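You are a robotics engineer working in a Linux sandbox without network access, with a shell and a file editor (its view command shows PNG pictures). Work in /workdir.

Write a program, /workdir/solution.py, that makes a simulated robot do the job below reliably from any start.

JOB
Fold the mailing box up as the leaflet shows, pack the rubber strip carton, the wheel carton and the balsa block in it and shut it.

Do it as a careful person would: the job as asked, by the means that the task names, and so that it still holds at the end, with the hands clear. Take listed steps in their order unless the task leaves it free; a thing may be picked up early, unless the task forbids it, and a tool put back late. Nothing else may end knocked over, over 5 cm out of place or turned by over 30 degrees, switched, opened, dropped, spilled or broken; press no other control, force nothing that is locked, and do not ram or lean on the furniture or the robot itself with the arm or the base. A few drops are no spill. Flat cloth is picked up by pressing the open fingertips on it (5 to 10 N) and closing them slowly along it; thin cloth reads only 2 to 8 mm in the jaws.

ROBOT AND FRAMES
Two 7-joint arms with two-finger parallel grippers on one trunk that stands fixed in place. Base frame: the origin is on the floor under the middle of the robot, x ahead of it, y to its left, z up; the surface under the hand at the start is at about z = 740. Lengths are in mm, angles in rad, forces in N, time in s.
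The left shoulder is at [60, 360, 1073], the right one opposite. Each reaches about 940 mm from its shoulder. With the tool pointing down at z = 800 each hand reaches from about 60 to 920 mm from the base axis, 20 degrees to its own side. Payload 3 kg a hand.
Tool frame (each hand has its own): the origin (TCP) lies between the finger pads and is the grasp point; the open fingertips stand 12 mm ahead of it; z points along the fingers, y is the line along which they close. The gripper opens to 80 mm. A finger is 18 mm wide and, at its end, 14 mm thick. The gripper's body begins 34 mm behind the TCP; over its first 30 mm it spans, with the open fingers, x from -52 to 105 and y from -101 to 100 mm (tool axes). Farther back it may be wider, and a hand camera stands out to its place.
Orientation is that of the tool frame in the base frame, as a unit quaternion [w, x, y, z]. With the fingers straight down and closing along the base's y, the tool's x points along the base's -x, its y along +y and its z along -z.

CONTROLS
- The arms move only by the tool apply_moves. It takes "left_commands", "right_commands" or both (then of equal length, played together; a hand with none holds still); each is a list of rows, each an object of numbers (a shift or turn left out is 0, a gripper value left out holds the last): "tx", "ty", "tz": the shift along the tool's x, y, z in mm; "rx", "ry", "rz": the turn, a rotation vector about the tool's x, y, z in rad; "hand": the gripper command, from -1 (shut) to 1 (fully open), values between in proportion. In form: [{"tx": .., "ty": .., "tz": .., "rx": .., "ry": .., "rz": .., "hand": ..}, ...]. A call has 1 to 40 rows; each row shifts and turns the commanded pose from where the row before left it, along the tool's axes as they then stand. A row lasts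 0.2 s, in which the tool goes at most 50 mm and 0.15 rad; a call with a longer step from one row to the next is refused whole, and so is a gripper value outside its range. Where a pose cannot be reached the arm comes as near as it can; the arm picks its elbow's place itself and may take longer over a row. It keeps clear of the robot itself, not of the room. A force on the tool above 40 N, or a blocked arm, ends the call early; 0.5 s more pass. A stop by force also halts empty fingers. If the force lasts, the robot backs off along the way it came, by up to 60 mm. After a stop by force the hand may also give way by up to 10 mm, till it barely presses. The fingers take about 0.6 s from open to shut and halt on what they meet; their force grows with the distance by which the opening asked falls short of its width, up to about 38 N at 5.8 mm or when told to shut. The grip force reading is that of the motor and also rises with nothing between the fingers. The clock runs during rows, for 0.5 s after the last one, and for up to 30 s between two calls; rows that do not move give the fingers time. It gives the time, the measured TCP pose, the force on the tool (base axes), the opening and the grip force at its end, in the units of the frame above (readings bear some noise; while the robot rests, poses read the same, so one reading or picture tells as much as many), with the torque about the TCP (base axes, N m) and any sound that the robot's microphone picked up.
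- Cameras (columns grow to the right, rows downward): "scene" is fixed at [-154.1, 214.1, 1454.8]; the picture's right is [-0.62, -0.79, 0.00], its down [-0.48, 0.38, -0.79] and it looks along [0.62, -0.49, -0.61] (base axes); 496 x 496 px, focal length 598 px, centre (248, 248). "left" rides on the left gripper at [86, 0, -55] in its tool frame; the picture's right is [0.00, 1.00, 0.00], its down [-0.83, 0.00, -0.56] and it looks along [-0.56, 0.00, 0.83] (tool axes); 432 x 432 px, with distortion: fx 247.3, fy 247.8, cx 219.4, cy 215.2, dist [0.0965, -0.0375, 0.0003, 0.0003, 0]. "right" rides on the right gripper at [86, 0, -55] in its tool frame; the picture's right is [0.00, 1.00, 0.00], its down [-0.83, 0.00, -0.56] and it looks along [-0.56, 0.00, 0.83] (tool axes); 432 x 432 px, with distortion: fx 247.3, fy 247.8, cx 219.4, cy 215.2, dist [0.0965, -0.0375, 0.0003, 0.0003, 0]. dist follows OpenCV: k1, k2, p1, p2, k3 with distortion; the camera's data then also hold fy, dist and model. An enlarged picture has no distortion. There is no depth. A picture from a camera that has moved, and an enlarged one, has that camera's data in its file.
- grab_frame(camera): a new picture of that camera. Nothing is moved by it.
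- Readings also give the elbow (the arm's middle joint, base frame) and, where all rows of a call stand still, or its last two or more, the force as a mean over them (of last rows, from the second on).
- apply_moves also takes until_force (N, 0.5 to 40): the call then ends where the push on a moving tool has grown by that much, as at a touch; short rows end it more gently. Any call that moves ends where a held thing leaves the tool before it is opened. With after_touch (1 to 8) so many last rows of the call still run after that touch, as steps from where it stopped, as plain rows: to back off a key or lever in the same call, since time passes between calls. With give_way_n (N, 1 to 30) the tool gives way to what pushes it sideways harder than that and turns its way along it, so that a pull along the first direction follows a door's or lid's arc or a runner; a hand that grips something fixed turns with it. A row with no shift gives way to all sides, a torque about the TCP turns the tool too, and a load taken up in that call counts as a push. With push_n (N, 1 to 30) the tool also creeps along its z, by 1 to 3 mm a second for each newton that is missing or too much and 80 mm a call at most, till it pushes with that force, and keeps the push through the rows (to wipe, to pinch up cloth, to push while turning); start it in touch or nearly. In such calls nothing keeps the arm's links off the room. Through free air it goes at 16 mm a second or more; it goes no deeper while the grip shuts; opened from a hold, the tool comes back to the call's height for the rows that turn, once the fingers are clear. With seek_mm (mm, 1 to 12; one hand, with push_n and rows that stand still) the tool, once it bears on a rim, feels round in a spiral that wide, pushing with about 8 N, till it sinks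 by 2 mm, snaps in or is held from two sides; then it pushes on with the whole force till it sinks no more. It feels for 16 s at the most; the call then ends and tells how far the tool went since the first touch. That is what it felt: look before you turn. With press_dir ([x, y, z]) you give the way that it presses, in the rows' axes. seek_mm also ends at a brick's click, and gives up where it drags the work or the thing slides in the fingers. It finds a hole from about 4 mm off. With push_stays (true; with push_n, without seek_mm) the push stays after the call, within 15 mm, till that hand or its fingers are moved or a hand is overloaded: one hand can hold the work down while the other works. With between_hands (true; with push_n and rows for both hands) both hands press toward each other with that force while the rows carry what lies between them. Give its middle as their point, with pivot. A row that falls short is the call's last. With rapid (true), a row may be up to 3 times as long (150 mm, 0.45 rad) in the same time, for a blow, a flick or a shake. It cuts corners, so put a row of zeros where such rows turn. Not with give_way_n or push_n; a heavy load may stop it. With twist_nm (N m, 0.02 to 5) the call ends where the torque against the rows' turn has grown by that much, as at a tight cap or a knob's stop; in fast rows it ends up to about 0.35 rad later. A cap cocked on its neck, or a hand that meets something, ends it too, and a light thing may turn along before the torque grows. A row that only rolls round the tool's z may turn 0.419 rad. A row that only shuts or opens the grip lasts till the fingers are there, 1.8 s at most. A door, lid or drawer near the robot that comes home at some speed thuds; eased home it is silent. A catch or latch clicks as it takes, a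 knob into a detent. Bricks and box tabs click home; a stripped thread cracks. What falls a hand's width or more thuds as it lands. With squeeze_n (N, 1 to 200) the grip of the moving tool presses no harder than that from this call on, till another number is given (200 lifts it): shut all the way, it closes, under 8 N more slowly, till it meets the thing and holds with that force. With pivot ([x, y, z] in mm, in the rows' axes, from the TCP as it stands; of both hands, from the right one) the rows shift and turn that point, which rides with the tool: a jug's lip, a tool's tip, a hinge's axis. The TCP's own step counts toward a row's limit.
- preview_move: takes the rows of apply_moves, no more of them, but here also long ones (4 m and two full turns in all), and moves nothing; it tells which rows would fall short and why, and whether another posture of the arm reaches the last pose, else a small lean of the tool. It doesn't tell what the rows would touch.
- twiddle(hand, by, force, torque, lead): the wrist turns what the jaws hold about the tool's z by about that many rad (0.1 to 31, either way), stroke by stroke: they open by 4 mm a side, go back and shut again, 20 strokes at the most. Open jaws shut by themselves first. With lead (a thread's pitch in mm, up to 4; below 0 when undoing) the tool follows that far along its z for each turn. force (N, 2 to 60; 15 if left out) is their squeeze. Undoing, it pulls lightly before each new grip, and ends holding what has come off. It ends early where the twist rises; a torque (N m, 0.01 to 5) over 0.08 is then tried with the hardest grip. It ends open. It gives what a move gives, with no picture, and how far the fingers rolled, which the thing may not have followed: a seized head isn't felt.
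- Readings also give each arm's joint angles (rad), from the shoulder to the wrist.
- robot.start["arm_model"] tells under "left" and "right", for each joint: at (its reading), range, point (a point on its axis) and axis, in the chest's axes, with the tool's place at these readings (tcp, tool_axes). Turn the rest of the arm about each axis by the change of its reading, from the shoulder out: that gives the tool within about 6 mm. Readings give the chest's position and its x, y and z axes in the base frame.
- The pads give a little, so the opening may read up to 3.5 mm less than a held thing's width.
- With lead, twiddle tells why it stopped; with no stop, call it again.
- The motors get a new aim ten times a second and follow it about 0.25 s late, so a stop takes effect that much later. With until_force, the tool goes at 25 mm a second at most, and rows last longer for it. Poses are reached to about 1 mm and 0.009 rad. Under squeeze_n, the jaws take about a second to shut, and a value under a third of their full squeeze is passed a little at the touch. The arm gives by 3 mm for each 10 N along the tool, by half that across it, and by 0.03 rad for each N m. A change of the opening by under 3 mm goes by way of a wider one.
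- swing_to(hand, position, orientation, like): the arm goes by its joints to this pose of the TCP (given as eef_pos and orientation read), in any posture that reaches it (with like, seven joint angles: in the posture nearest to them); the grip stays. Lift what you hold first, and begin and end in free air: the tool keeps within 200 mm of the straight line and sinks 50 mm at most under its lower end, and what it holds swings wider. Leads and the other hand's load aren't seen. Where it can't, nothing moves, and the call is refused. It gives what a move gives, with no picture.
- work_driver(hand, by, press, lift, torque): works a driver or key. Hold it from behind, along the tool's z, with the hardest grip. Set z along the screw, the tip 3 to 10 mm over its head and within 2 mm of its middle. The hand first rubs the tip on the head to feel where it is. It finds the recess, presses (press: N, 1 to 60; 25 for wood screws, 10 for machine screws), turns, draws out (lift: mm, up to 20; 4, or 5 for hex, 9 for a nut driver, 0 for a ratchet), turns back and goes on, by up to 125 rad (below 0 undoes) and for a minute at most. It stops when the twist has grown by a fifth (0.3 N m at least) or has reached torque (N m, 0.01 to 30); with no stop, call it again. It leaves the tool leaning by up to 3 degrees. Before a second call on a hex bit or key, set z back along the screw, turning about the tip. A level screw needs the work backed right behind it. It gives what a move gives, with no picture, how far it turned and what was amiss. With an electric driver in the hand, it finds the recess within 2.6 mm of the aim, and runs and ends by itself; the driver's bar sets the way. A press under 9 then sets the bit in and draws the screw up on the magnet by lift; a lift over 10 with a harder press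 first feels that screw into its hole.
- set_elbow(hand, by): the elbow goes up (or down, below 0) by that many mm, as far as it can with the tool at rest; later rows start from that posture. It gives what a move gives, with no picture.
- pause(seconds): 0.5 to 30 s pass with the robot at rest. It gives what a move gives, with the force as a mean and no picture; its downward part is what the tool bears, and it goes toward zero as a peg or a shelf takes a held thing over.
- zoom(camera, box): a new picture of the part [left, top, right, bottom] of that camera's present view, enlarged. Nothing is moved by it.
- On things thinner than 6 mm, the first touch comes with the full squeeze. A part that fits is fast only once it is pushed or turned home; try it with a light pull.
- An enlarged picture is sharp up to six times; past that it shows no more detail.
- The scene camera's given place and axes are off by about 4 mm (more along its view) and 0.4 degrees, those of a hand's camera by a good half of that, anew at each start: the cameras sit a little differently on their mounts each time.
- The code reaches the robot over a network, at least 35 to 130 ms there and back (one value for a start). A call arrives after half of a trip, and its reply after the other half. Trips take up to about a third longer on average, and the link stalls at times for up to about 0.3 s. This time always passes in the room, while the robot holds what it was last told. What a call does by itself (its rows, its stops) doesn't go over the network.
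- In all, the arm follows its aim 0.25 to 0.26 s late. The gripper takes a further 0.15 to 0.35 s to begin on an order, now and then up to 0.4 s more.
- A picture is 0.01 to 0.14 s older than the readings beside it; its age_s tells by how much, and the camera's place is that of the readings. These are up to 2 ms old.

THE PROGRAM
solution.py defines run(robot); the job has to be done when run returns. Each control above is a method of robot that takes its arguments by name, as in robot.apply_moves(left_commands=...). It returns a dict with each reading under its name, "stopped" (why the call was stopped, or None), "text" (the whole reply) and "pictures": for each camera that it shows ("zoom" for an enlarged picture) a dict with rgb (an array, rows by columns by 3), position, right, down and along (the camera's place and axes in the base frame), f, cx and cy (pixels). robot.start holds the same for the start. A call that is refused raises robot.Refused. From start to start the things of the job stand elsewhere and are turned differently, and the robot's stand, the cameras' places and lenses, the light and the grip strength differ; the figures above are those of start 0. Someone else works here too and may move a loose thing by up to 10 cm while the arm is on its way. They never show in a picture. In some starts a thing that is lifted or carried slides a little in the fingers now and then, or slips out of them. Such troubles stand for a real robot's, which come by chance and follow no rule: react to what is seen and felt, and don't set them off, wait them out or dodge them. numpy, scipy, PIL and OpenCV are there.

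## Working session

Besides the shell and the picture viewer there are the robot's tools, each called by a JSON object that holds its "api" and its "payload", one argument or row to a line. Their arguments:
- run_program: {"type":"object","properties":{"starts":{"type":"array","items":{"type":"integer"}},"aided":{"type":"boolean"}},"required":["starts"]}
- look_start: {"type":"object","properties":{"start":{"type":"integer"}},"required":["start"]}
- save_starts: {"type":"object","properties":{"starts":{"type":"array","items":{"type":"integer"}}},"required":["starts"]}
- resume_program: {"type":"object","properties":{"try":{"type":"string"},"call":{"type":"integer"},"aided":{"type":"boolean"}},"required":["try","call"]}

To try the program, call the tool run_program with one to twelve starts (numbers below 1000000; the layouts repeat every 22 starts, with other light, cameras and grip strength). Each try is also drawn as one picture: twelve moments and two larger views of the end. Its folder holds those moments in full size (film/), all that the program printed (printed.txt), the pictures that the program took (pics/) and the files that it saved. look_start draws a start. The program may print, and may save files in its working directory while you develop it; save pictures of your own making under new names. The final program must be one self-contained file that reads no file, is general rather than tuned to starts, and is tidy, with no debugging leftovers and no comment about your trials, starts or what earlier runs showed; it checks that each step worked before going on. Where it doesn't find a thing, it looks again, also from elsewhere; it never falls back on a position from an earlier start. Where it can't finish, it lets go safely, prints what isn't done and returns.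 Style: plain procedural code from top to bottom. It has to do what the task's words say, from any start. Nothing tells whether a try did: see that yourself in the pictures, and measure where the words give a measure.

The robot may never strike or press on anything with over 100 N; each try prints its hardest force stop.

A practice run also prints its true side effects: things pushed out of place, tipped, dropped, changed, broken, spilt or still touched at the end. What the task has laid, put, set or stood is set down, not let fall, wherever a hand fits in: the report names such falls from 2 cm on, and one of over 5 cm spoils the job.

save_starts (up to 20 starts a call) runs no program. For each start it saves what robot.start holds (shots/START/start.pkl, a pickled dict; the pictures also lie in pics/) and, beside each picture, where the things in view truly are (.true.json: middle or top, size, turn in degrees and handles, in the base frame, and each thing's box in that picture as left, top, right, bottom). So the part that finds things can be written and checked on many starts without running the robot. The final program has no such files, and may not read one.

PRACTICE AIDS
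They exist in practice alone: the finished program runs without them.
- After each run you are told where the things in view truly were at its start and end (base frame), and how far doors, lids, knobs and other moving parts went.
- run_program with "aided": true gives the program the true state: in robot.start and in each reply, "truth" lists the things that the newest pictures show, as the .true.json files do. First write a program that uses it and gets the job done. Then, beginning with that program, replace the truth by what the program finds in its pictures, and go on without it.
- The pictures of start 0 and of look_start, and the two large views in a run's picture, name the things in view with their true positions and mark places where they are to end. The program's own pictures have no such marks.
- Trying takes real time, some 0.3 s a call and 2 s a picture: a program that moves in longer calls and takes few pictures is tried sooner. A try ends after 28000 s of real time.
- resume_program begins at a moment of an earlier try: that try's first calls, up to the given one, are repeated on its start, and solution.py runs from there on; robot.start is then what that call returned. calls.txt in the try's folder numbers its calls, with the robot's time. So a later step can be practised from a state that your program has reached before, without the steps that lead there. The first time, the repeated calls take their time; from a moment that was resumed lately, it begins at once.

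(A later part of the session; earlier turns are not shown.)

```bash
cd /workdir/src; cat c_model.py d_plan.py
```

```text
# ---------------------------------------------------------------- the box and the things

# Each panel of the flat blank: its parent, a point of its crease, the azimuth from the crease outward, its outline.
PANELS = {
    "bottom": (None, (0, 0), 0, [(-96.5, -79), (96.5, -79), (96.5, 79), (-96.5, 79)]),
    "front wall": ("bottom", (0, -79), -90, [(-98, -79), (-98, -124.5), (98, -124.5), (98, -79)]),
    "wall top": ("front wall", (0, -124.5), -90, [(-94, -124.5), (-94, -130.7), (94, -130.7), (94, -124.5)]),
    "inner wall": ("wall top", (0, -130.7), -90, [(-94, -130.7), (-91, -174.6), (91, -174.6), (94, -130.7)]),
    "back wall": ("bottom", (0, 79), 90, [(-96.5, 79), (-96.5, 124), (96.5, 124), (96.5, 79)]),
    "lid": ("back wall", (0, 124), 90, [(-92, 124), (-92, 272), (92, 272), (92, 124)]),
    "flap": ("lid", (0, 272), 90, [(-88, 272), (-76, 310), (76, 310), (88, 272)]),
}
SIDES = {-1: "left side", 1: "right side"}
WINGS = {-1: "left wing", 1: "right wing"}
EARS = {(-1, -1): "left front ear", (1, -1): "right front ear", (-1, 1): "left back ear", (1, 1): "right back ear"}
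for sx in (-1, 1):
    PANELS[SIDES[sx]] = ("bottom", (96.5 * sx, 0), 90 - 90 * sx,
                         [(x * sx, y) for x, y in ((96.5, -75.6), (141.5, -75.6), (141.5, 75.6), (96.5, 75.6))])
    PANELS[WINGS[sx]] = ("lid", (92 * sx, 0), 90 - 90 * sx,
                         [(x * sx, y) for x, y in ((92, 130.5), (106, 136.5), (118, 149), (129, 171), (129, 251.5), (92, 266))])
    for sy, end in ((-1, 135), (1, 128)):
        PANELS[EARS[sx, sy]] = (SIDES[sx], (0, 75.6 * sy), 90 * sy,
                                [(x * sx, y * sy) for x, y in ((99.7, 75.6), (99.7, end), (130, end), (140, end - 20), (140, 75.6))])
# For the panels that come to stand with a cut edge uppermost: at which corner of the outline that edge begins.
TOP_EDGE = {"flap": 1, **dict.fromkeys(SIDES.values(), 1), **dict.fromkeys(WINGS.values(), 3), **dict.fromkeys(EARS.values(), 3)}

# Each thing to pack: its size and its place (x, y, yaw) in the box, which leaves room for the fingers.
THINGS = {
    "rubber strip carton": ((70, 45, 28), (-3, 48, 0)),
    "wheel carton": ((55, 45, 26), (-32, -20, 90)),
    "balsa block": ((75, 35, 25), (37, -20, 90)),
}


def panel_frames(angles):
    """For each panel, the rotation and shift that take it from the flat blank to where it is folded."""
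    frames = {"bottom": (np.eye(3), np.zeros(3))}
    for name, (parent, crease, outward, _) in PANELS.items():
        if parent:
            rotation, shift = frames[parent]
            fold, pivot = turn(heading(outward - 90), angles[name]), vec(*crease, CARD / 2)
            frames[name] = rotation @ fold, rotation @ (pivot - fold @ pivot) + shift
    return frames


def lies_flat(name):
    return name is None or abs(S["angles"][name]) < 3 and lies_flat(PANELS[name][0])


def inside(outline, points):
    """Which points lie within a convex outline."""
    corners = np.array(outline, float)
    edges, rays = np.roll(corners, -1, 0) - corners, points[..., None, :2] - corners
    crossed = edges[:, 0] * rays[..., 1] - edges[:, 1] * rays[..., 0]
    return (crossed >= 0).all(-1) | (crossed <= 0).all(-1)


# ---------------------------------------------------------------- planning

CELL = 4.0                  # the maps of the table: cell size, first corner, cells along x and y
MAP_CORNER = vec(60, -900)
MAP_SHAPE = (290, 450)
PARK = {hand: (vec(440, 600 * side, 1120), tool(90 * side)) for hand, side in SIDE.items()}


def map_at(grid, points):
    cells = np.round((points[..., :2] - MAP_CORNER) / CELL).astype(int)
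    return grid[np.clip(cells[..., 0], 0, MAP_SHAPE[0] - 1), np.clip(cells[..., 1], 0, MAP_SHAPE[1] - 1)]


def block_gap(points, centre, axes, half):
    return np.linalg.norm(np.maximum(abs((points - centre) @ axes) - half, 0), axis=-1)


def room_gap(balls, spare=()):
    """The least gap of an arm's postures to all around it, apart from the panels and things in spare."""
    radius = BALLS[:, 4]
    gaps = [(balls[..., :-2, 2] - radius[:-2] - TABLE).min()]
    for height, away in S["clutter"]:
        gaps.append((np.hypot(map_at(away, balls), np.maximum(balls[..., 2] - TABLE - height, 0)) - radius).min())
    for side in SIDE.values():
        gaps.append((block_gap(balls, vec(60, 360 * side, 900), np.eye(3), vec(105, 105, 230)) - radius)[..., 4:].min())
    for name, place in S["things"].items():
        if name not in spare:
            gaps.append((block_gap(balls, *frame(place), THINGS[name][0] / vec(2, 2, 1)) - radius).min())
    if S["box"] is not None:
        in_box = to_box(balls)
        for name, (rotation, shift) in panel_frames(S["angles"]).items():
            if name not in spare and not lies_flat(name):
                low, high = np.min(PANELS[name][3], 0), np.max(PANELS[name][3], 0)
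                middle = rotation @ vec(*(low + high) / 2, CARD / 2) + shift
                gap = block_gap(in_box, middle, rotation, vec(*(high - low) / 2, CARD / 2)) - radius
                gaps.append(gap[..., :-2].min())
                gaps[-1] += 12 * (gaps[-1] > 0)             # the box is known closely, so it needs less room
        if S["packed"] and "bottom" not in spare:
            gaps.append((block_gap(in_box, np.zeros(3), np.eye(3), vec(60, 70, 31)) - radius)[..., :-2].min())
    return min(gaps)


def postures(hand, option):
    """The ways in which an arm goes through an option's poses: each with its merit, first joints and balls."""
    ways = []
    if option.get("hand", hand) != hand or (hand, *np.round(option["poses"][0][0] / 10)) in S["barred"]:
        return ways
    if max(np.linalg.norm(p - 207 * r[:, 2] - vec(60, 360 * SIDE[hand], 1073)) for p, r in option["poses"]) > 810:
        return ways
    for swivel in (15, 35, 55, 75):
        joints, reached = posture_for(hand, option["poses"][0], swivel)
        path = [joints]
        for pose in option["poses"][1:]:
            if reached:
                joints, reached = joints_for(hand, pose, joints)
                path.append(joints)
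        path = np.array(path)
        margin = min((path - JOINT_LOW).min(), (JOINT_HIGH - path).min(), (path[:, 3].min() - 0.6) / 2)
        if reached and margin > 0.04:
            balls = np.array([balls_of(hand, joints) for joints in path])
            room = room_gap(balls, option.get("spare", ()))
            if room > 2:
                merit = 100 * min(margin, 0.3) + 2 * min(room, 14) - 0.05 * abs(swivel - 40) - option.get("cost", 0)
                ways.append((merit, path[0], balls))
    return ways


def choose(works, holds=None):
    """The best option for a working hand and for the other one, which is parked if it has nothing to hold; or None."""
    best = None
    for hand, other in OTHER.items():
        working = [(way, option) for option in works for way in postures(hand, option)]
        others = [{"poses": [PARK[other]]}] if holds is None else holds
        holding = [(way, option) for option in others for way in postures(other, option)] if working else []
        for work_way, work in working:
            for hold_way, hold in holding:
                merit = work_way[0] + hold_way[0]
                if best is None or merit + 35 > best[0]:
                    gap = min(arm_gap(work_way[2][:work.get("held"), None], hold_way[2]), arm_gap(work_way[2], hold_way[2][0]))
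                    if gap > 10 and (best is None or merit + min(gap, 35) > best[0]):
                        best = (merit + min(gap, 35), dict(work, hand=hand, joints=work_way[1]),
                                dict(hold, hand=other, joints=hold_way[1]))
    return best and best[1:]


def swing_path(hand, start, end):
    """The balls along a swing by the joints, or None where it is unsafe or the robot would refuse it."""
    path = np.array([balls_of(hand, joints) for joints in np.linspace(start, end, int(abs(end - start).max() / 0.06) + 2)])
    tcp = path[:, -1]
    line = tcp[-1] - tcp[0]
    share = np.clip((tcp - tcp[0]) @ line / max(line @ line, 1), 0, 1)
    if np.linalg.norm(tcp - tcp[0] - share[:, None] * line, axis=1).max() > 185:
        return None
    lowest = min(tcp[0, 2], tcp[-1, 2])
    if tcp[:, 2].min() < max(lowest - 40, min(lowest - 5, TABLE + 100)):
        return None
    return path if room_gap(path) > min(20, room_gap(path[[0, -1]]) - 3) else None


def route(goals, barred):
    """The shortest list of swings that brings the hands to their goals with the arms clear of each other."""
    stops = {}
    for hand in SIDE:
        here = (pose_of(hand), joints_of(hand))
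        stops[hand] = [here, goals.get(hand, here)]
        for pose, joints in stops[hand][:2]:
            high = raised(pose, max(TABLE + 340 - pose[0][2], 60))
            for via in (high, ((high[0] + PARK[hand][0]) / 2, high[1]), (PARK[hand][0], high[1])):
                joints, reached = joints_for(hand, via, joints, 40)
                if reached:
                    stops[hand].append((via, joints))
        stops[hand].append((PARK[hand], posture_for(hand, PARK[hand], 35)[0]))
    balls = {hand: [balls_of(hand, joints) for _, joints in stops[hand]] for hand in SIDE}
    first = tuple(int(hand not in goals) for hand in SIDE)
    paths, done, queue = {}, set(), [(0, first, first, [])]
    while queue:
        cost, state, before, swings = heapq.heappop(queue)
        if state in done:
            continue
        if swings:
            hand = swings[-1][0]
            k = list(SIDE).index(hand)
            leg = (hand, before[k], state[k])
            if leg not in paths:
                paths[leg] = swing_path(hand, stops[hand][before[k]][1], stops[hand][state[k]][1])
            path, still = paths[leg], balls[OTHER[hand]][state[1 - k]]
            ends = [balls[hand][before[k]], balls[hand][state[k]]]
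            if path is None or arm_gap(path, still) < max(8, min(35, arm_gap(np.array(ends), still) - 3)):
                continue
        if state == (1, 1):
            return swings
        done.add(state)
        for k, hand in enumerate(SIDE):
            for n, (pose, joints) in enumerate(stops[hand]):
                if n != state[k] and (hand, *np.round(pose[0] / 10)) not in barred:
                    after = (n, state[1]) if k == 0 else (state[0], n)
                    length = 1 + abs(joints - stops[hand][state[k]][1]).max()
                    heapq.heappush(queue, (cost + length + 1e-6 * len(queue), after, state, swings + [(hand, pose, joints)]))
    raise RuntimeError("no safe way for the arms")
```

```bash
cd /workdir/src; cat e_move.py m_lid.py n_run.py
```

```text
# ---------------------------------------------------------------- moving

def call(control, **arguments):
    reply = getattr(S["robot"], control)(**arguments)
    S["readings"].update(reply)
    S["clicks"] += sum(line.count("click") for line in reply["text"].split("\n") if "heard" in line)
    return reply


def pose_of(hand):
    w, x, y, z = S["readings"][hand + "_orientation"]
    return vec(*S["readings"][hand + "_eef_pos"]), Rotation.from_quat([x, y, z, w]).as_matrix()


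def joints_of(hand):
    return vec(*S["readings"][hand + "_joint angles"])


def width_of(hand):
    return S["readings"][hand + "_grip_width"]


def tips_of(hand):
    position, rotation = pose_of(hand)
    return to_box(position + TIP * rotation[:, 2])


def force_on(hand):
    return vec(*S["readings"][hand + "_ft_force"]) @ frame()[1]


def move(hand, poses, step=45.0, grip=None, rest=0, **options):
    """Takes a hand straight through poses, in rows of at most step. Tells whether it ended at a touch."""
    position, rotation = S["aim"][hand]
    joints, still = joints_of(hand), balls_of(OTHER[hand], joints_of(OTHER[hand]))
    least = min(4, arm_gap(balls_of(hand, joints), still) - 2)
    rows = []
    for pose in poses:
        shift, spin = pose[0] - position, rotation_vector(rotation.T @ pose[1])
        count = int(max(np.linalg.norm(shift) / step, np.linalg.norm(spin) / 0.14)) + 1
        for _ in range(count):
            rows.append(dict(zip(("tx", "ty", "tz", "rx", "ry", "rz"), np.r_[shift @ rotation, spin] / count)))
            position, rotation = position + shift / count, rotation @ Rotation.from_rotvec(spin / count).as_matrix()
            joints = joints_for(hand, (position, rotation), joints)[0]
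            if arm_gap(balls_of(hand, joints), still) < least:
                raise RuntimeError("the arms would touch")
    rows = [{key: float(value) for key, value in row.items()} for row in rows] + [{"tx": 0.0} for _ in range(rest)]
    if grip is not None:
        rows[0]["hand"] = grip / 40 - 1
    for first in range(0, len(rows), 40):
        reply = call("apply_moves", **{hand + "_commands": rows[first:first + 40]}, **options)
        if reply["stopped"] or "out of reach" in reply["text"]:
            S["aim"][hand] = pose_of(hand)
            if "until_force" in options and reply["stopped"] and "limit" not in reply["stopped"]:
                return True
            if reply["stopped"] or np.linalg.norm(pose_of(hand)[0] - position) > 4:
                S["aim"][OTHER[hand]] = pose_of(OTHER[hand]) if reply["stopped"] else S["aim"][OTHER[hand]]
                raise RuntimeError(f"the {hand} hand did not get through: {reply['stopped'] or 'out of reach'}")
            return False
    S["aim"][hand] = position, rotation
    return False


def set_grip(hand, width, **options):
    call("apply_moves", **{hand + "_commands": [{"hand": width / 40 - 1}]}, **options)


def lift(hand, height=HOVER):
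    """Straight up till the fingertips are at least this high."""
    by = TABLE + height + TIP - S["aim"][hand][0][2]
    if by > 1:
        move(hand, [raised(S["aim"][hand], min(by, 12)), raised(S["aim"][hand], by)])


def go(options):
    """Swings the hands of chosen options to their first poses."""
    if options is None:
        raise RuntimeError("no posture of the arms reaches there")
    barred = set()
    while True:
        goals = {option["hand"]: (option["poses"][0], option["joints"]) for option in options
                 if abs(option["joints"] - joints_of(option["hand"])).max() > 0.06
                 or np.linalg.norm(option["poses"][0][0] - S["aim"][option["hand"]][0]) > 10}
        if not goals:
            return
        for hand, pose, joints in route(goals, barred):
            x, y, z, w = Rotation.from_matrix(pose[1]).as_quat().tolist()
            try:
                reply = call("swing_to", hand=hand, position=pose[0].tolist(), orientation=[w, x, y, z], like=joints.tolist())
            except S["robot"].Refused:
                barred.add((hand, *np.round(pose[0] / 10)))
                if pose is goals.get(hand, [None])[0]:
                    S["barred"] |= barred
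                break
            S["aim"][hand] = pose_of(hand) if reply["stopped"] else pose
            if reply["stopped"]:
                raise RuntimeError(f"the {hand} arm was stopped: {reply['stopped']}")
        else:
            return



def bear_down(hand, force):
    """Lowers a hand that is in touch till it presses with a force, which then stays."""
    for _ in range(5):
        lack = force - force_on(hand)[2]
        if abs(lack) < 3:
            return
        move(hand, [raised(S["aim"][hand], -np.clip(lack / 3.2, -5, 5))], step=1.6)
    raise RuntimeError("nothing firm to press on")


def back_off():
    """Sets down or lets go what the hands hold and lifts them clear, the one that presses last."""
    for hand in sorted(SIDE, key=lambda hand: S["readings"][hand + "_ft_force"][2]):
        if S["readings"][hand + "_grasp_force"] > 8 and width_of(hand) > 1.5:
            if width_of(hand) > 20:
                move(hand, [raised(S["aim"][hand], TABLE + TIP + 3 - S["aim"][hand][0][2])], until_force=4)
            set_grip(hand, min(width_of(hand) + 14, 80))
        lift(hand)


# ---------------------------------------------------------------- the lid

def on_lid(back, slope, along):
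    """A point (y, z) of the lid's outer face, with the back wall at an angle and the lid at a slope to the table."""
    return vec(79, 1.5) + 45 * heading(back)[:2] + along * heading(slope)[:2] + 1.5 * heading(slope - 90)[:2]


def on_flap(slope, flap, along):
    """The same for the flap, with the back wall upright."""
    return vec(79, 46.5) + 148 * heading(slope)[:2] + along * heading(slope + flap)[:2] + 1.5 * heading(slope + flap - 90)[:2]


def finger_pose(option, y, z, lean):
    """An open hand that leans away from the box, with the near corner of one fingertip at a point.

    The other finger, the camera and the thick of the hand pass beside the box.
    """
    away = option["away"]
    rotation = turn(heading(180), away * lean) @ option["rotation"]
    return tips_at(vec(option["at"] + 47 * np.sign(option["at"]), y + away * 9 * cos(lean), z - 9 * sin(lean)), rotation)


def backstop_options(sx):
    """Ways to keep the box from sliding forward, and later to tuck the flap in."""
    holds = [dict(at=70 * sx, away=-1, rotation=tool(camera), spare=list(PANELS)) for camera in (90, -90)]
    for hold in holds:
        hold["poses"] = [finger_pose(hold, *way) for way in ((-110, HOVER, 40), (-80.5, 39, 40), (-110, 95, 15), (-66, 55, 15))]
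    return holds


def set_backstop(hold):
    move(hold["hand"], [finger_pose(hold, -92, 39, 40)], grip=80)
    move(hold["hand"], [finger_pose(hold, -80.5, 39, 40)], step=4)


def raise_options(sx):
    works = [dict(at=78 * sx, away=1, rotation=tool(camera), spare=list(PANELS)) for camera in (90, -90)]
    for work in works:
        work["poses"] = [finger_pose(work, *way) for way in ((305, HOVER, 0), (305, 21, 0), (155, 150, 0), (305, 55, 25), (124, 122, 25), (126, 9, 25), (70, 55, 25))]
    return works, backstop_options(sx)


def round_crease(work, ways):
    """Poses at a radius and an angle from where the lid's crease lies on the table."""
    return [finger_pose(work, 124 + radius * cos(angle), 1.5 + radius * sin(angle), lean) for radius, angle, lean in ways]


def raise_lid():
    """Swings the lid up by its flap, gets behind it and pushes the back wall upright at their crease."""
    chosen = work, hold = get_ready(raise_options, SGN)
    hand = work["hand"]
    glance(chosen)
    set_backstop(hold)
    move(hand, [finger_pose(work, 305, 21, 0)], grip=80)
    move(hand, round_crease(work, [(166, 7.3, 0), (153, 9.5, 0)]), step=6, rest=3)
    move(hand, round_crease(work, [(152, angle, 0) for angle in (15, 25, 35, 45)]), step=12, rest=3)
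    move(hand, round_crease(work, [(152, angle, 0) for angle in (55, 65, 78)]), step=12, rest=3)
    move(hand, round_crease(work, [(156, 60, 0), (170, 40, 0), (200, 25, 15), (190, 16, 25)]), step=25, rest=3)
    for way in (125, 18, 25), (125, 30, 25), (125, 45, 25), (124, 60, 25), (123, 75, 25), (122, 89, 25):
        move(hand, round_crease(work, [way]), step=12, rest=3)
    move(hand, [finger_pose(work, y, z, 25) for y, z in ((123, 70), (126, 30), (130, 9.5))], step=15)
    for y in np.arange(126, 108, -2.5):
        move(hand, [finger_pose(work, y, 9.5, 25)], step=3, rest=3)
        if force_on(hand)[1] > 4:
            break
    else:
        raise RuntimeError("the lid's crease is not to be felt")
    arc = [finger_pose(work, *on_lid(back, slope, along) - [share * (126 - y), 0], 25) for back, slope, along, share in
           ((8, 86, 8, 1), (20, 86, 8, 1), (35, 88, 8, 0.9), (50, 98, 8, 0.7), (65, 115, 8, 0.5), (80, 133, 9, 0.4), (89, 145, 11, 0.4))]
    move(hand, arc, step=5, rest=3)
    call("pause", seconds=8)
    move(hand, [*arc[:3:-1], finger_pose(work, 135, 50, 25), finger_pose(work, 150, HOVER, 25)], step=15)
    move(hold["hand"], [finger_pose(hold, -110, 45, 40), hold["poses"][0]])
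    S["angles"].update({"back wall": 52.0, "lid": 46.0})
    find_box()


def span_pose(work, back, slope, lean):
    """Jaws that close across the back wall, the front fingertip on the lid and the other one behind the wall."""
    rotation = turn(heading(180), lean) @ work["rotation"]
    y, z = on_lid(back, slope, SPAN_AT) + (SPAN / 2 + 13.3) * heading(-lean)[:2]
    return tips_at(vec(work["at"], y, z), rotation)


SPAN, SPAN_AT = 56.0, 62.0


def shut_options(sx):
    works = [dict(at=at * sx, rotation=tool(camera), spare=list(PANELS), cost=(60 - at) / 3) for at in (60, 30) for camera in (0, 180)]
    for work in works:
        first = span_pose(work, 45, 85, 48)
        work["poses"] = [raised(first, 60), first, span_pose(work, 89, 160, 35), span_pose(work, 89, 180, 15)]
    return works, backstop_options(sx)


def shut_lid():
    """Folds the lid down, tucks its flap in behind the inner wall and presses it home."""
    chosen = work, hold = get_ready(shut_options, SGN)
    hand, other = work["hand"], hold["hand"]
    glance(chosen)
    set_backstop(hold)
    move(hand, [span_pose(work, 45, 85, 48)], grip=SPAN)
    for way in (52, 98, 48), (64, 112, 45), (76, 128, 40), (85, 142, 38), (89, 153, 36), (90, 160, 35):
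        move(hand, [span_pose(work, *way)], step=8, rest=3)
    move(other, [finger_pose(hold, -110, 42, 40), finger_pose(hold, -112, 90, 15), finger_pose(hold, *on_flap(160, 30, 24), 15)], step=20, rest=3)
    for flap in (55, 70, 85, 102):
        move(other, [finger_pose(hold, *on_flap(160, flap, 24), 15)], step=4, rest=3)
    move(other, [finger_pose(hold, *on_flap(169, 102, 24), 15)], step=4, rest=3)
    move(hand, [span_pose(work, 90, 171, 24)], step=4, rest=3)
    move(other, [finger_pose(hold, -78, 57, 15)], step=3, rest=3)
    move(other, [finger_pose(hold, -110, 60, 30), finger_pose(hold, -100, 39, 40)], step=20, rest=3)
    for way in (90, 176, 19), (90, 180, 15), (90, 184, 13):
        move(hand, [span_pose(work, *way)], step=3, rest=3)
    call("pause", seconds=10)
    for by in (3, 3, 6, 20):
        move(hand, [raised(S["aim"][hand], by)], step=5, rest=2)
    lift(other)
    lift(hand, 200)
    call("pause", seconds=10)
    look_from(vec(0, 0), 400)
    call("pause", seconds=20)
    look_from(vec(0, 0), 400)


# ---------------------------------------------------------------- the job

def job_steps():
    """The steps in the leaflet's order; the side that the arms reach where the blank lies comes first."""
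    sides = sorted(SIDES.values(), key=lambda name: choose(*fold_options(name)) is None)
    return ([(f"fold up the {name}", stand_up, name, 139, 66) for name in sides]
            + [(f"fold in the {name}", stand_up, name, 156 + 6 * sy, 84 + 6 * sy) for (_, sy), name in EARS.items()]
            + [("roll in the front wall", roll_front_wall)]
            + [(f"pack the {name}", pack, name) for name in THINGS]
            + [(f"crease the {name}", stand_up, name, 157, 86) for name in WINGS.values()]
            + [("crease the flap", stand_up, "flap", 100, 42), ("raise the lid", raise_lid), ("shut the lid", shut_lid)])


def attempt(title, step, *arguments):
    """Does a step, and after a mishap backs off, looks again and repeats it. Tells whether it got done."""
    for failures in range(5):
        S["failures"] = failures
        try:
            if failures:
                back_off()
                if step is not survey:
                    find_box()
            step(*arguments)
            return True
        except (RuntimeError, S["robot"].Refused) as mishap:
            print(f"{title}: {mishap}")
    return False


def withdraw():
    back_off()
    go(choose([{"poses": [PARK["left"]], "hand": "left"}]))


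def run(robot):
    S.update(robot=robot, readings=dict(robot.start), clicks=0, box=None, things={}, packed=[], barred=set(),
             angles=dict.fromkeys(PANELS, 0.0), mounts={hand: np.zeros(6) for hand in SIDE}, clutter=[(275, np.zeros(MAP_SHAPE))])
    S["aim"] = {hand: pose_of(hand) for hand in SIDE}
    steps = job_steps() if attempt("find the box and the things", survey) else [("the whole job", None)]
    while steps and steps[0][1] and attempt(*steps[0]):
        steps.pop(0)
    try:
        withdraw()
    except (RuntimeError, robot.Refused) as mishap:
        print(f"withdraw the hands: {mishap}")
    print("Not done: " + ", ".join(title for title, *_ in steps) if steps else "The box is packed and shut.")
```

```bash
cd /workdir/src; cat k_fold.py l_pack.py
```

```text
# ---------------------------------------------------------------- folding the sides, ears, wings and flap

def length_of(name):
    """From a panel's crease to its far edge."""
    _, crease, outward, outline = PANELS[name]
    return ((np.array(outline) - crease) @ heading(outward)[:2]).max()


def edge_pose(name, work, out, height):
    """Shut fingertips at a height, their face at a distance outward of a panel's crease."""
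    _, crease, outward, _ = PANELS[name]
    way = heading(outward)
    point = vec(*crease, height) + work["at"] * abs(heading(outward + 90)) + (out + half_width(work["rotation"], way)) * way
    return tips_at(point, work["rotation"])


def pushing_pose(name, work, angle):
    """Where the fingers stand when they have pushed a panel round to an angle."""
    if name in EARS.values():
        sx, sy = next(key for key in EARS if EARS[key] == name)
        rotation, shift = panel_frames(dict(S["angles"], **{name: angle}))[name]
        fingers = work["rotation"]
        away = -panel_frames(dict(S["angles"], **{name: max(angle, 20)}))[name][0][:, 2] * [1, 1, 0]
        corner = sum(half * fingers[:, k] * np.clip(3 * fingers[:, k] @ away, -1, 1) for k, half in ((0, 9), (1, 13.3)))
        return tips_at(rotation @ vec(124 * sx, 108.6 * sy, 0) + shift + corner * [1, 1, 0], fingers)
    length = length_of(name)
    if angle > 90:
        return edge_pose(name, work, (length - 11) * cos(angle) - 0.5 * sin(angle), 1.5 + (length - 11) * sin(angle) + 0.5 * cos(angle))
    return edge_pose(name, work, length * cos(angle) + 1.5 * sin(angle) - np.interp(angle, [40, 60, 90], [6, 3, 2]),
                     max(length * sin(angle) - np.interp(angle, [40, 60, 90], [7, 10, 11]), 2))


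def fold_options(name):
    """The ways to push a panel round with one hand while the other holds the box down."""
    (x, y), outward = PANELS[name][1:3]
    if name in EARS.values():
        works = [dict(rotation=tool(camera, lean, camera + 180), cost=1.5 * lean) for camera in (90, -90, 0, 180) for lean in (0, 20)]
        holds = (press_options([(0, -0.8 * y)]) + press_options([(0, 148 if y < 0 else -105)], cost=5)
                 + press_options([(0, 245)], cost=20))
    elif name in SIDES.values():
        works = [dict(at=at, rotation=tool(camera), cost=15 * (camera % 180 == 0)) for at in (-62, 62) for camera in (90, -90, outward + 180)]
        holds = press_options([(-x / 8, -52), (-x / 8, 52)], width=44) + press_options([(-0.6 * x, -58), (-0.6 * x, 58)], cost=25)
    elif name in WINGS.values():
        works = [dict(at=181, rotation=tool(-90)), dict(at=243, rotation=tool(90))]
        holds = (press_options([(-x / 4, 245)], [90], lean=25, toward=90) + press_options([(-0.63 * x, 255)], [90], cost=10)
                 + press_options([(-0.63 * x, 168)], [-90], cost=10) + press_options([(-0.63 * x, 152)], [-90], cost=30))
    else:
        works = [dict(at=at, rotation=tool(camera)) for at in (-58, 58) for camera in (90, 90 - 90 * np.sign(at))]
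        holds = sum((press_options([(at, 185)], [90 - 90 * np.sign(at)]) + press_options([(at, 163)], [-90], cost=25) for at in (-58, 58)), [])
    for work in works:
        first = pushing_pose(name, work, -22) if name in EARS.values() else edge_pose(name, work, length_of(name) + 13, 1)
        hover = raised(first, TABLE + HOVER + TIP - first[0][2])
        work.update(poses=[hover, first, pushing_pose(name, work, 90), pushing_pose(name, work, 155)], spare=[name])
    return works, holds


def feel_edge(name, work, length):
    """Slides the fingertips in just above the table till they bear on a panel's edge.

    Gives the edge's distance from the crease and the fingertips' height, or None if no edge lies there.
    """
    hand, way = work["hand"], heading(PANELS[name][2])
    move(hand, [edge_pose(name, work, length + 13, 60), edge_pose(name, work, length + 13, 4)], grip=0)
    move(hand, [edge_pose(name, work, length + 9, 2.5)], step=3)
    height = 1.2 - 0.7 * (tips_of(hand)[2] - 2.5)
    for out in np.arange(length + 3, length - 14, -4):
        move(hand, [edge_pose(name, work, out, height)], step=2.5)
        if force_on(hand) @ way > 3.5:
            found = out + (pose_of(hand)[0] - S["aim"][hand][0]) @ frame()[1] @ way
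            return np.clip(found, length - 4, length + 3), height
        height += 0.6 * (1.2 - tips_of(hand)[2])
    return None


def raise_edge(name, work):
    """Lifts a panel by its edge, if it lies flat, so that it stays up far enough for the fingers to get behind it."""
    hand = work["hand"]
    for bite in (6.5, 8, 8):
        felt = feel_edge(name, work, length_of(name))
        if felt is None:
            return
        length, height = felt
        arc = [edge_pose(name, work, (length - bite) * cos(angle), (length - bite + 3) * sin(angle) + height)
               for angle in (0, 3, 7, 13, 20, 27, 34, 42)]
        move(hand, arc[:6], step=5)
        if force_on(hand) @ heading(PANELS[name][2]) > 2.5:
            move(hand, arc[6:] + [edge_pose(name, work, length + 4, length / 2), edge_pose(name, work, length + 6, 5)], step=9)
            move(hand, [edge_pose(name, work, length + 3, height + 1), edge_pose(name, work, length - 3, height + 1)], step=3)
            return
        move(hand, [edge_pose(name, work, length + 13, length / 2)], step=12)
    raise RuntimeError(f"the {name} slips off the fingers")


def stand_up(name, over, least):
    """Folds a panel well past upright, so that it springs back to no less than the least angle."""
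    chosen = work, hold = get_ready(fold_options, name)
    hand, begin = work["hand"], -22 if name in EARS.values() else 14
    glance(chosen)
    press(hold)
    if name in EARS.values():
        move(hand, [raised(pushing_pose(name, work, begin), 50), pushing_pose(name, work, begin)], grip=0)
    else:
        raise_edge(name, work)
    if S["angles"][name] > 45 and name not in SIDES.values():      # a side that goes further over bends its ears back
        over = min(over + 5 * S["failures"], 176)
    move(hand, [pushing_pose(name, work, angle) for angle in np.r_[begin:50:7, 50:over - 6:13]], step=12)
    move(hand, [pushing_pose(name, work, over)], step=3)
    call("pause", seconds=10)
    move(hand, [pushing_pose(name, work, angle) for angle in np.linspace(over, 0.66 * over - 35, 5)[1:]], step=20)
    S["angles"][name] = 45.0
    lift(hand)
    lift(hold["hand"])
    S["angles"][name] = standing_angle(find_box(), name)
    if S["angles"][name] < least:
        raise RuntimeError(f"the {name} does not stay up")


# ---------------------------------------------------------------- rolling the front wall

def roll_point(front, top, inner, along):
    """A point along the inner wall, outward of the front crease and up, with the three creases at these angles."""
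    angles = np.cumsum([front, top, inner])
    return vec(45, 6.7, along) @ np.c_[cos(angles), sin(angles)] + [0, 1.5]


def jaw_pose(work, out, height, width=0, lean=0):
    """Jaws that close across the front wall, the inner finger's far face at a distance outward of the front crease."""
    rotation = turn(heading(0), lean) @ work["rotation"]
    return tips_at(vec(work["at"], -79 - out, height) - (width / 2 + 13.3) * turn(heading(0), lean)[:, 1], rotation)


def roll_options():
    works = [dict(at=at, rotation=tool(camera), cost=abs(at) / 2, spare=["front wall", "wall top", "inner wall"])
             for at in (-25, -5, 5, 25) for camera in (0, 180)]
    for work in works:
        work["poses"] = [jaw_pose(work, 109, HOVER), jaw_pose(work, 109, 1), jaw_pose(work, 0, 85, 44), jaw_pose(work, -40, 6, 44)]
    return works, [pinch_option(sx, 50, tool(90, 15, 90), spare=[SIDES[sx]]) for sx in SIDES]


def raise_front_wall(work):
    """Lifts the front wall by its edge and lets it settle, then gets behind it and opens the jaws under its edge."""
    hand = work["hand"]
    shapes = (0, 0, 0), (2, 1, 1), (5, 2, 1), (9, 3, 2), (16, 5, 4), (28, 9, 7), (42, 13, 10), (54, 16, 12)
    bites = vec((4.5, 0), (4.5, 0), (4.5, 0), (4, 0.5), (3.5, 2), (3, 4), (2.5, 5.5), (2.5, 6.5))
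    for harder in (0, 1.5, 2.5):
        length, height = feel_edge("front wall", work, 95.5) or (95.5, 2.0)
        edge = np.array([roll_point(*shape, length - 51.7) for shape in shapes])
        move(hand, [jaw_pose(work, *point) for point in edge - bites + [-harder, height - 1.8]], step=9)
        move(hand, [jaw_pose(work, *point) for point in (edge[6] - [0, 7], edge[5] - [0, 7], (length + 3, edge[4, 1]), (length + 3, 16))], step=20)
        move(hand, [jaw_pose(work, *point) for point in edge[4:] - [2, 11]], step=14)
        move(hand, [S["aim"][hand]], grip=44, rest=6)
        if np.linalg.norm(force_on(hand)) > 2.2:
            return
    raise RuntimeError("the front wall slips off the fingers")


def roll_front_wall():
    """Brings the front wall up, rolls its top and the inner wall over the ears and presses the tabs home."""
    chosen = work, hold = get_ready(roll_options)
    hand, clicks = work["hand"], S["clicks"]
    glance(chosen)
    pinch(hold)
    bear_down(hold["hand"], 22)
    raise_front_wall(work)
    S["angles"].update({"front wall": 52.0, "wall top": 55.0, "inner wall": 34.0})
    shapes = (77, 20, 10, 34), (81, 35, 13, 33), (83, 52, 16, 32), (85, 66, 22, 32), (86, 76, 30, 32)
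    move(hand, [jaw_pose(work, *roll_point(*shape), 44, lean) for shape, lean in zip(shapes, (4, 4, 0, 0, -4))], step=8)
    move(hand, [jaw_pose(work, out, up, 44) for out, up in ((-37, 34), (-39, 27), (-40, 18), (-40, 6))], step=6)
    move(hand, [jaw_pose(work, -16.3, 6)], step=2, grip=0, rest=5)
    if not 5 < width_of(hand) < 12:
        raise RuntimeError("the inner wall did not fold down")
    set_grip(hand, 30)
    move(hand, [jaw_pose(work, -16.3, 60)])
    move(hand, [jaw_pose(work, -16.3, 52)], grip=0, rest=3)
    move(hand, [jaw_pose(work, -16.3, 41.5)], step=2, rest=2)
    lift(hand)
    set_grip(hold["hand"], 30)
    lift(hold["hand"])
    if S["clicks"] == clicks:
        raise RuntimeError("the tabs did not click home")
    S["angles"].update({"front wall": 89.0, "wall top": 87.0, "inner wall": 94.0})
    S["angles"].update(dict.fromkeys([*SIDES.values(), EARS[-1, -1], EARS[1, -1]], 89.0))


# ---------------------------------------------------------------- packing

GRASP = 7.0                 # fingertip height at which a thing is taken
CARRY = 56.0                # how far it is lifted to pass over the box's walls


def between(start, end, share):
    return start[0] + share * (end[0] - start[0]), start[1] @ Rotation.from_rotvec(share * rotation_vector(start[1].T @ end[1])).as_matrix()


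def transfer_option(name, rotation, place, final, height, **more):
    """A way to take a thing with the tool turned so in the thing's frame, and to set it down at a place and level."""
    point = vec(0, 0, GRASP + half_width(rotation, UP))
    grasp, put = tips_at(point, rotation, S["things"][name]), tips_at(point + final * UP, rotation, place)
    way = [between(raised(grasp, height), raised(put, height - final), share) for share in (0, 0.33, 0.67, 1)]
    turned = np.degrees(np.linalg.norm(rotation_vector(grasp[1].T @ put[1])))
    poses = [raised(grasp, HOVER), grasp, *way, put]
    return [dict(more, poses=poses, point=point, rotation=rotation, place=place, height=height, cost=more.get("cost", 0) + turned / 10)] * int(turned < 160)


def pack_options(name):
    place = vec(*to_base(THINGS[name][1])[:2], S["box"][2] + THINGS[name][1][2])
    return sum((transfer_option(name, tool(camera), place + [0, 0, yaw], CARD, CARRY, spare=[name, "bottom"])
                for camera in (0, 180) for yaw in (0, 180)), []), None


def fetch_options(name, place):
    """Ways to move a thing on the table; the hand may lean to reach far, and may span a short thing's length."""
    cameras = (0, 180, 90, -90) if THINGS[name][0][0] < 72 else (0, 180, 25, -25, 155, -155)
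    return sum((transfer_option(name, tool(camera, lean, camera + 180), place, 0, 34, spare=[name], cost=lean + 20 * (camera % 180 != 0))
                for camera in cameras for lean in (0, 18, 30)), []), None


def places_for_thing(name):
    """Free places near a thing, the handiest first."""
    now = S["things"][name]
    places = now + np.stack(np.meshgrid(np.arange(-240, 241, 15), np.arange(-240, 241, 15), [-45, 0, 45]), -1).reshape(-1, 3)
    free = distance_from(taken_cells(set(S["things"]) - {name}) | draw_box(S["box"]))
    places = places[(map_at(free, places) > 55) & (map_at(S["table"], places) > 48)]
    reach = np.min([np.hypot(places[:, 0] - 60, places[:, 1] - 360 * side) for side in SIDE.values()], 0)
    cost = np.linalg.norm((places - now) * [1, 1, 0.5], axis=1) + 3 * np.maximum(reach - 720, 0)
    return best_places(places, cost + 2 * np.maximum(80 - map_at(free, places), 0) + 2 * np.maximum(150 - map_at(S["clutter"][-1][1], places), 0), now)


def transfer(name, work):
    """Takes the thing under the hovering hand and sets it down at the option's place."""
    hand, before, put = work["hand"], S["things"][name], work["poses"][-1]
    place = search_thing(name, [take_picture(hand)], before, 160, 2)
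    if place is None:
        find_thing(name, [look_from(before[:2], 440, BASE)])
        raise RuntimeError(f"the {name} is not where it was")
    place[2] = before[2] + (place[2] - before[2] + 90) % 180 - 90
    S["things"][name] = place
    if np.linalg.norm(place - before) > 20:
        raise RuntimeError(f"the {name} has moved")
    width = THINGS[name][0][int(abs(work["rotation"][1, 1]) > 0.5)]
    grasp = tips_at(work["point"], work["rotation"], place)
    move(hand, [raised(grasp, 28)], grip=min(width + 20 + 40 * abs(work["rotation"][0, 1]), 80))
    if move(hand, [grasp], step=5, until_force=5):
        raise RuntimeError(f"the fingers met something beside the {name}")
    set_grip(hand, 0)
    if abs(width_of(hand) - width + 1.5) > 4:
        raise RuntimeError(f"the {name} is not between the fingers")
    move(hand, [raised(grasp, work["height"]), work["poses"][-2]], step=30)
    move(hand, [raised(put, 14)], step=15)
    if width_of(hand) < width - 6:
        raise RuntimeError(f"the {name} has slipped out")
    move(hand, [raised(put, -5)], step=3, until_force=3)
    set_grip(hand, min(width + 6, 80))
    lift(hand)
    S["things"][name] = work["place"]


def pack(name):
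    """Packs a thing. One that an upright hand cannot take where it lies is first moved to a handier place."""
    here = S["things"][name]
    for place in places_for_thing(name) if choose(*pack_options(name)) is None else []:
        way = choose(*fetch_options(name, place))
        S["things"][name] = place
        suits = way and choose(*pack_options(name))
        S["things"][name] = here
        if suits:
            go(way)
            transfer(name, way[0])
            break
    transfer(name, get_ready(pack_options, name)[0])
    del S["things"][name]
    S["packed"].append(name)
```

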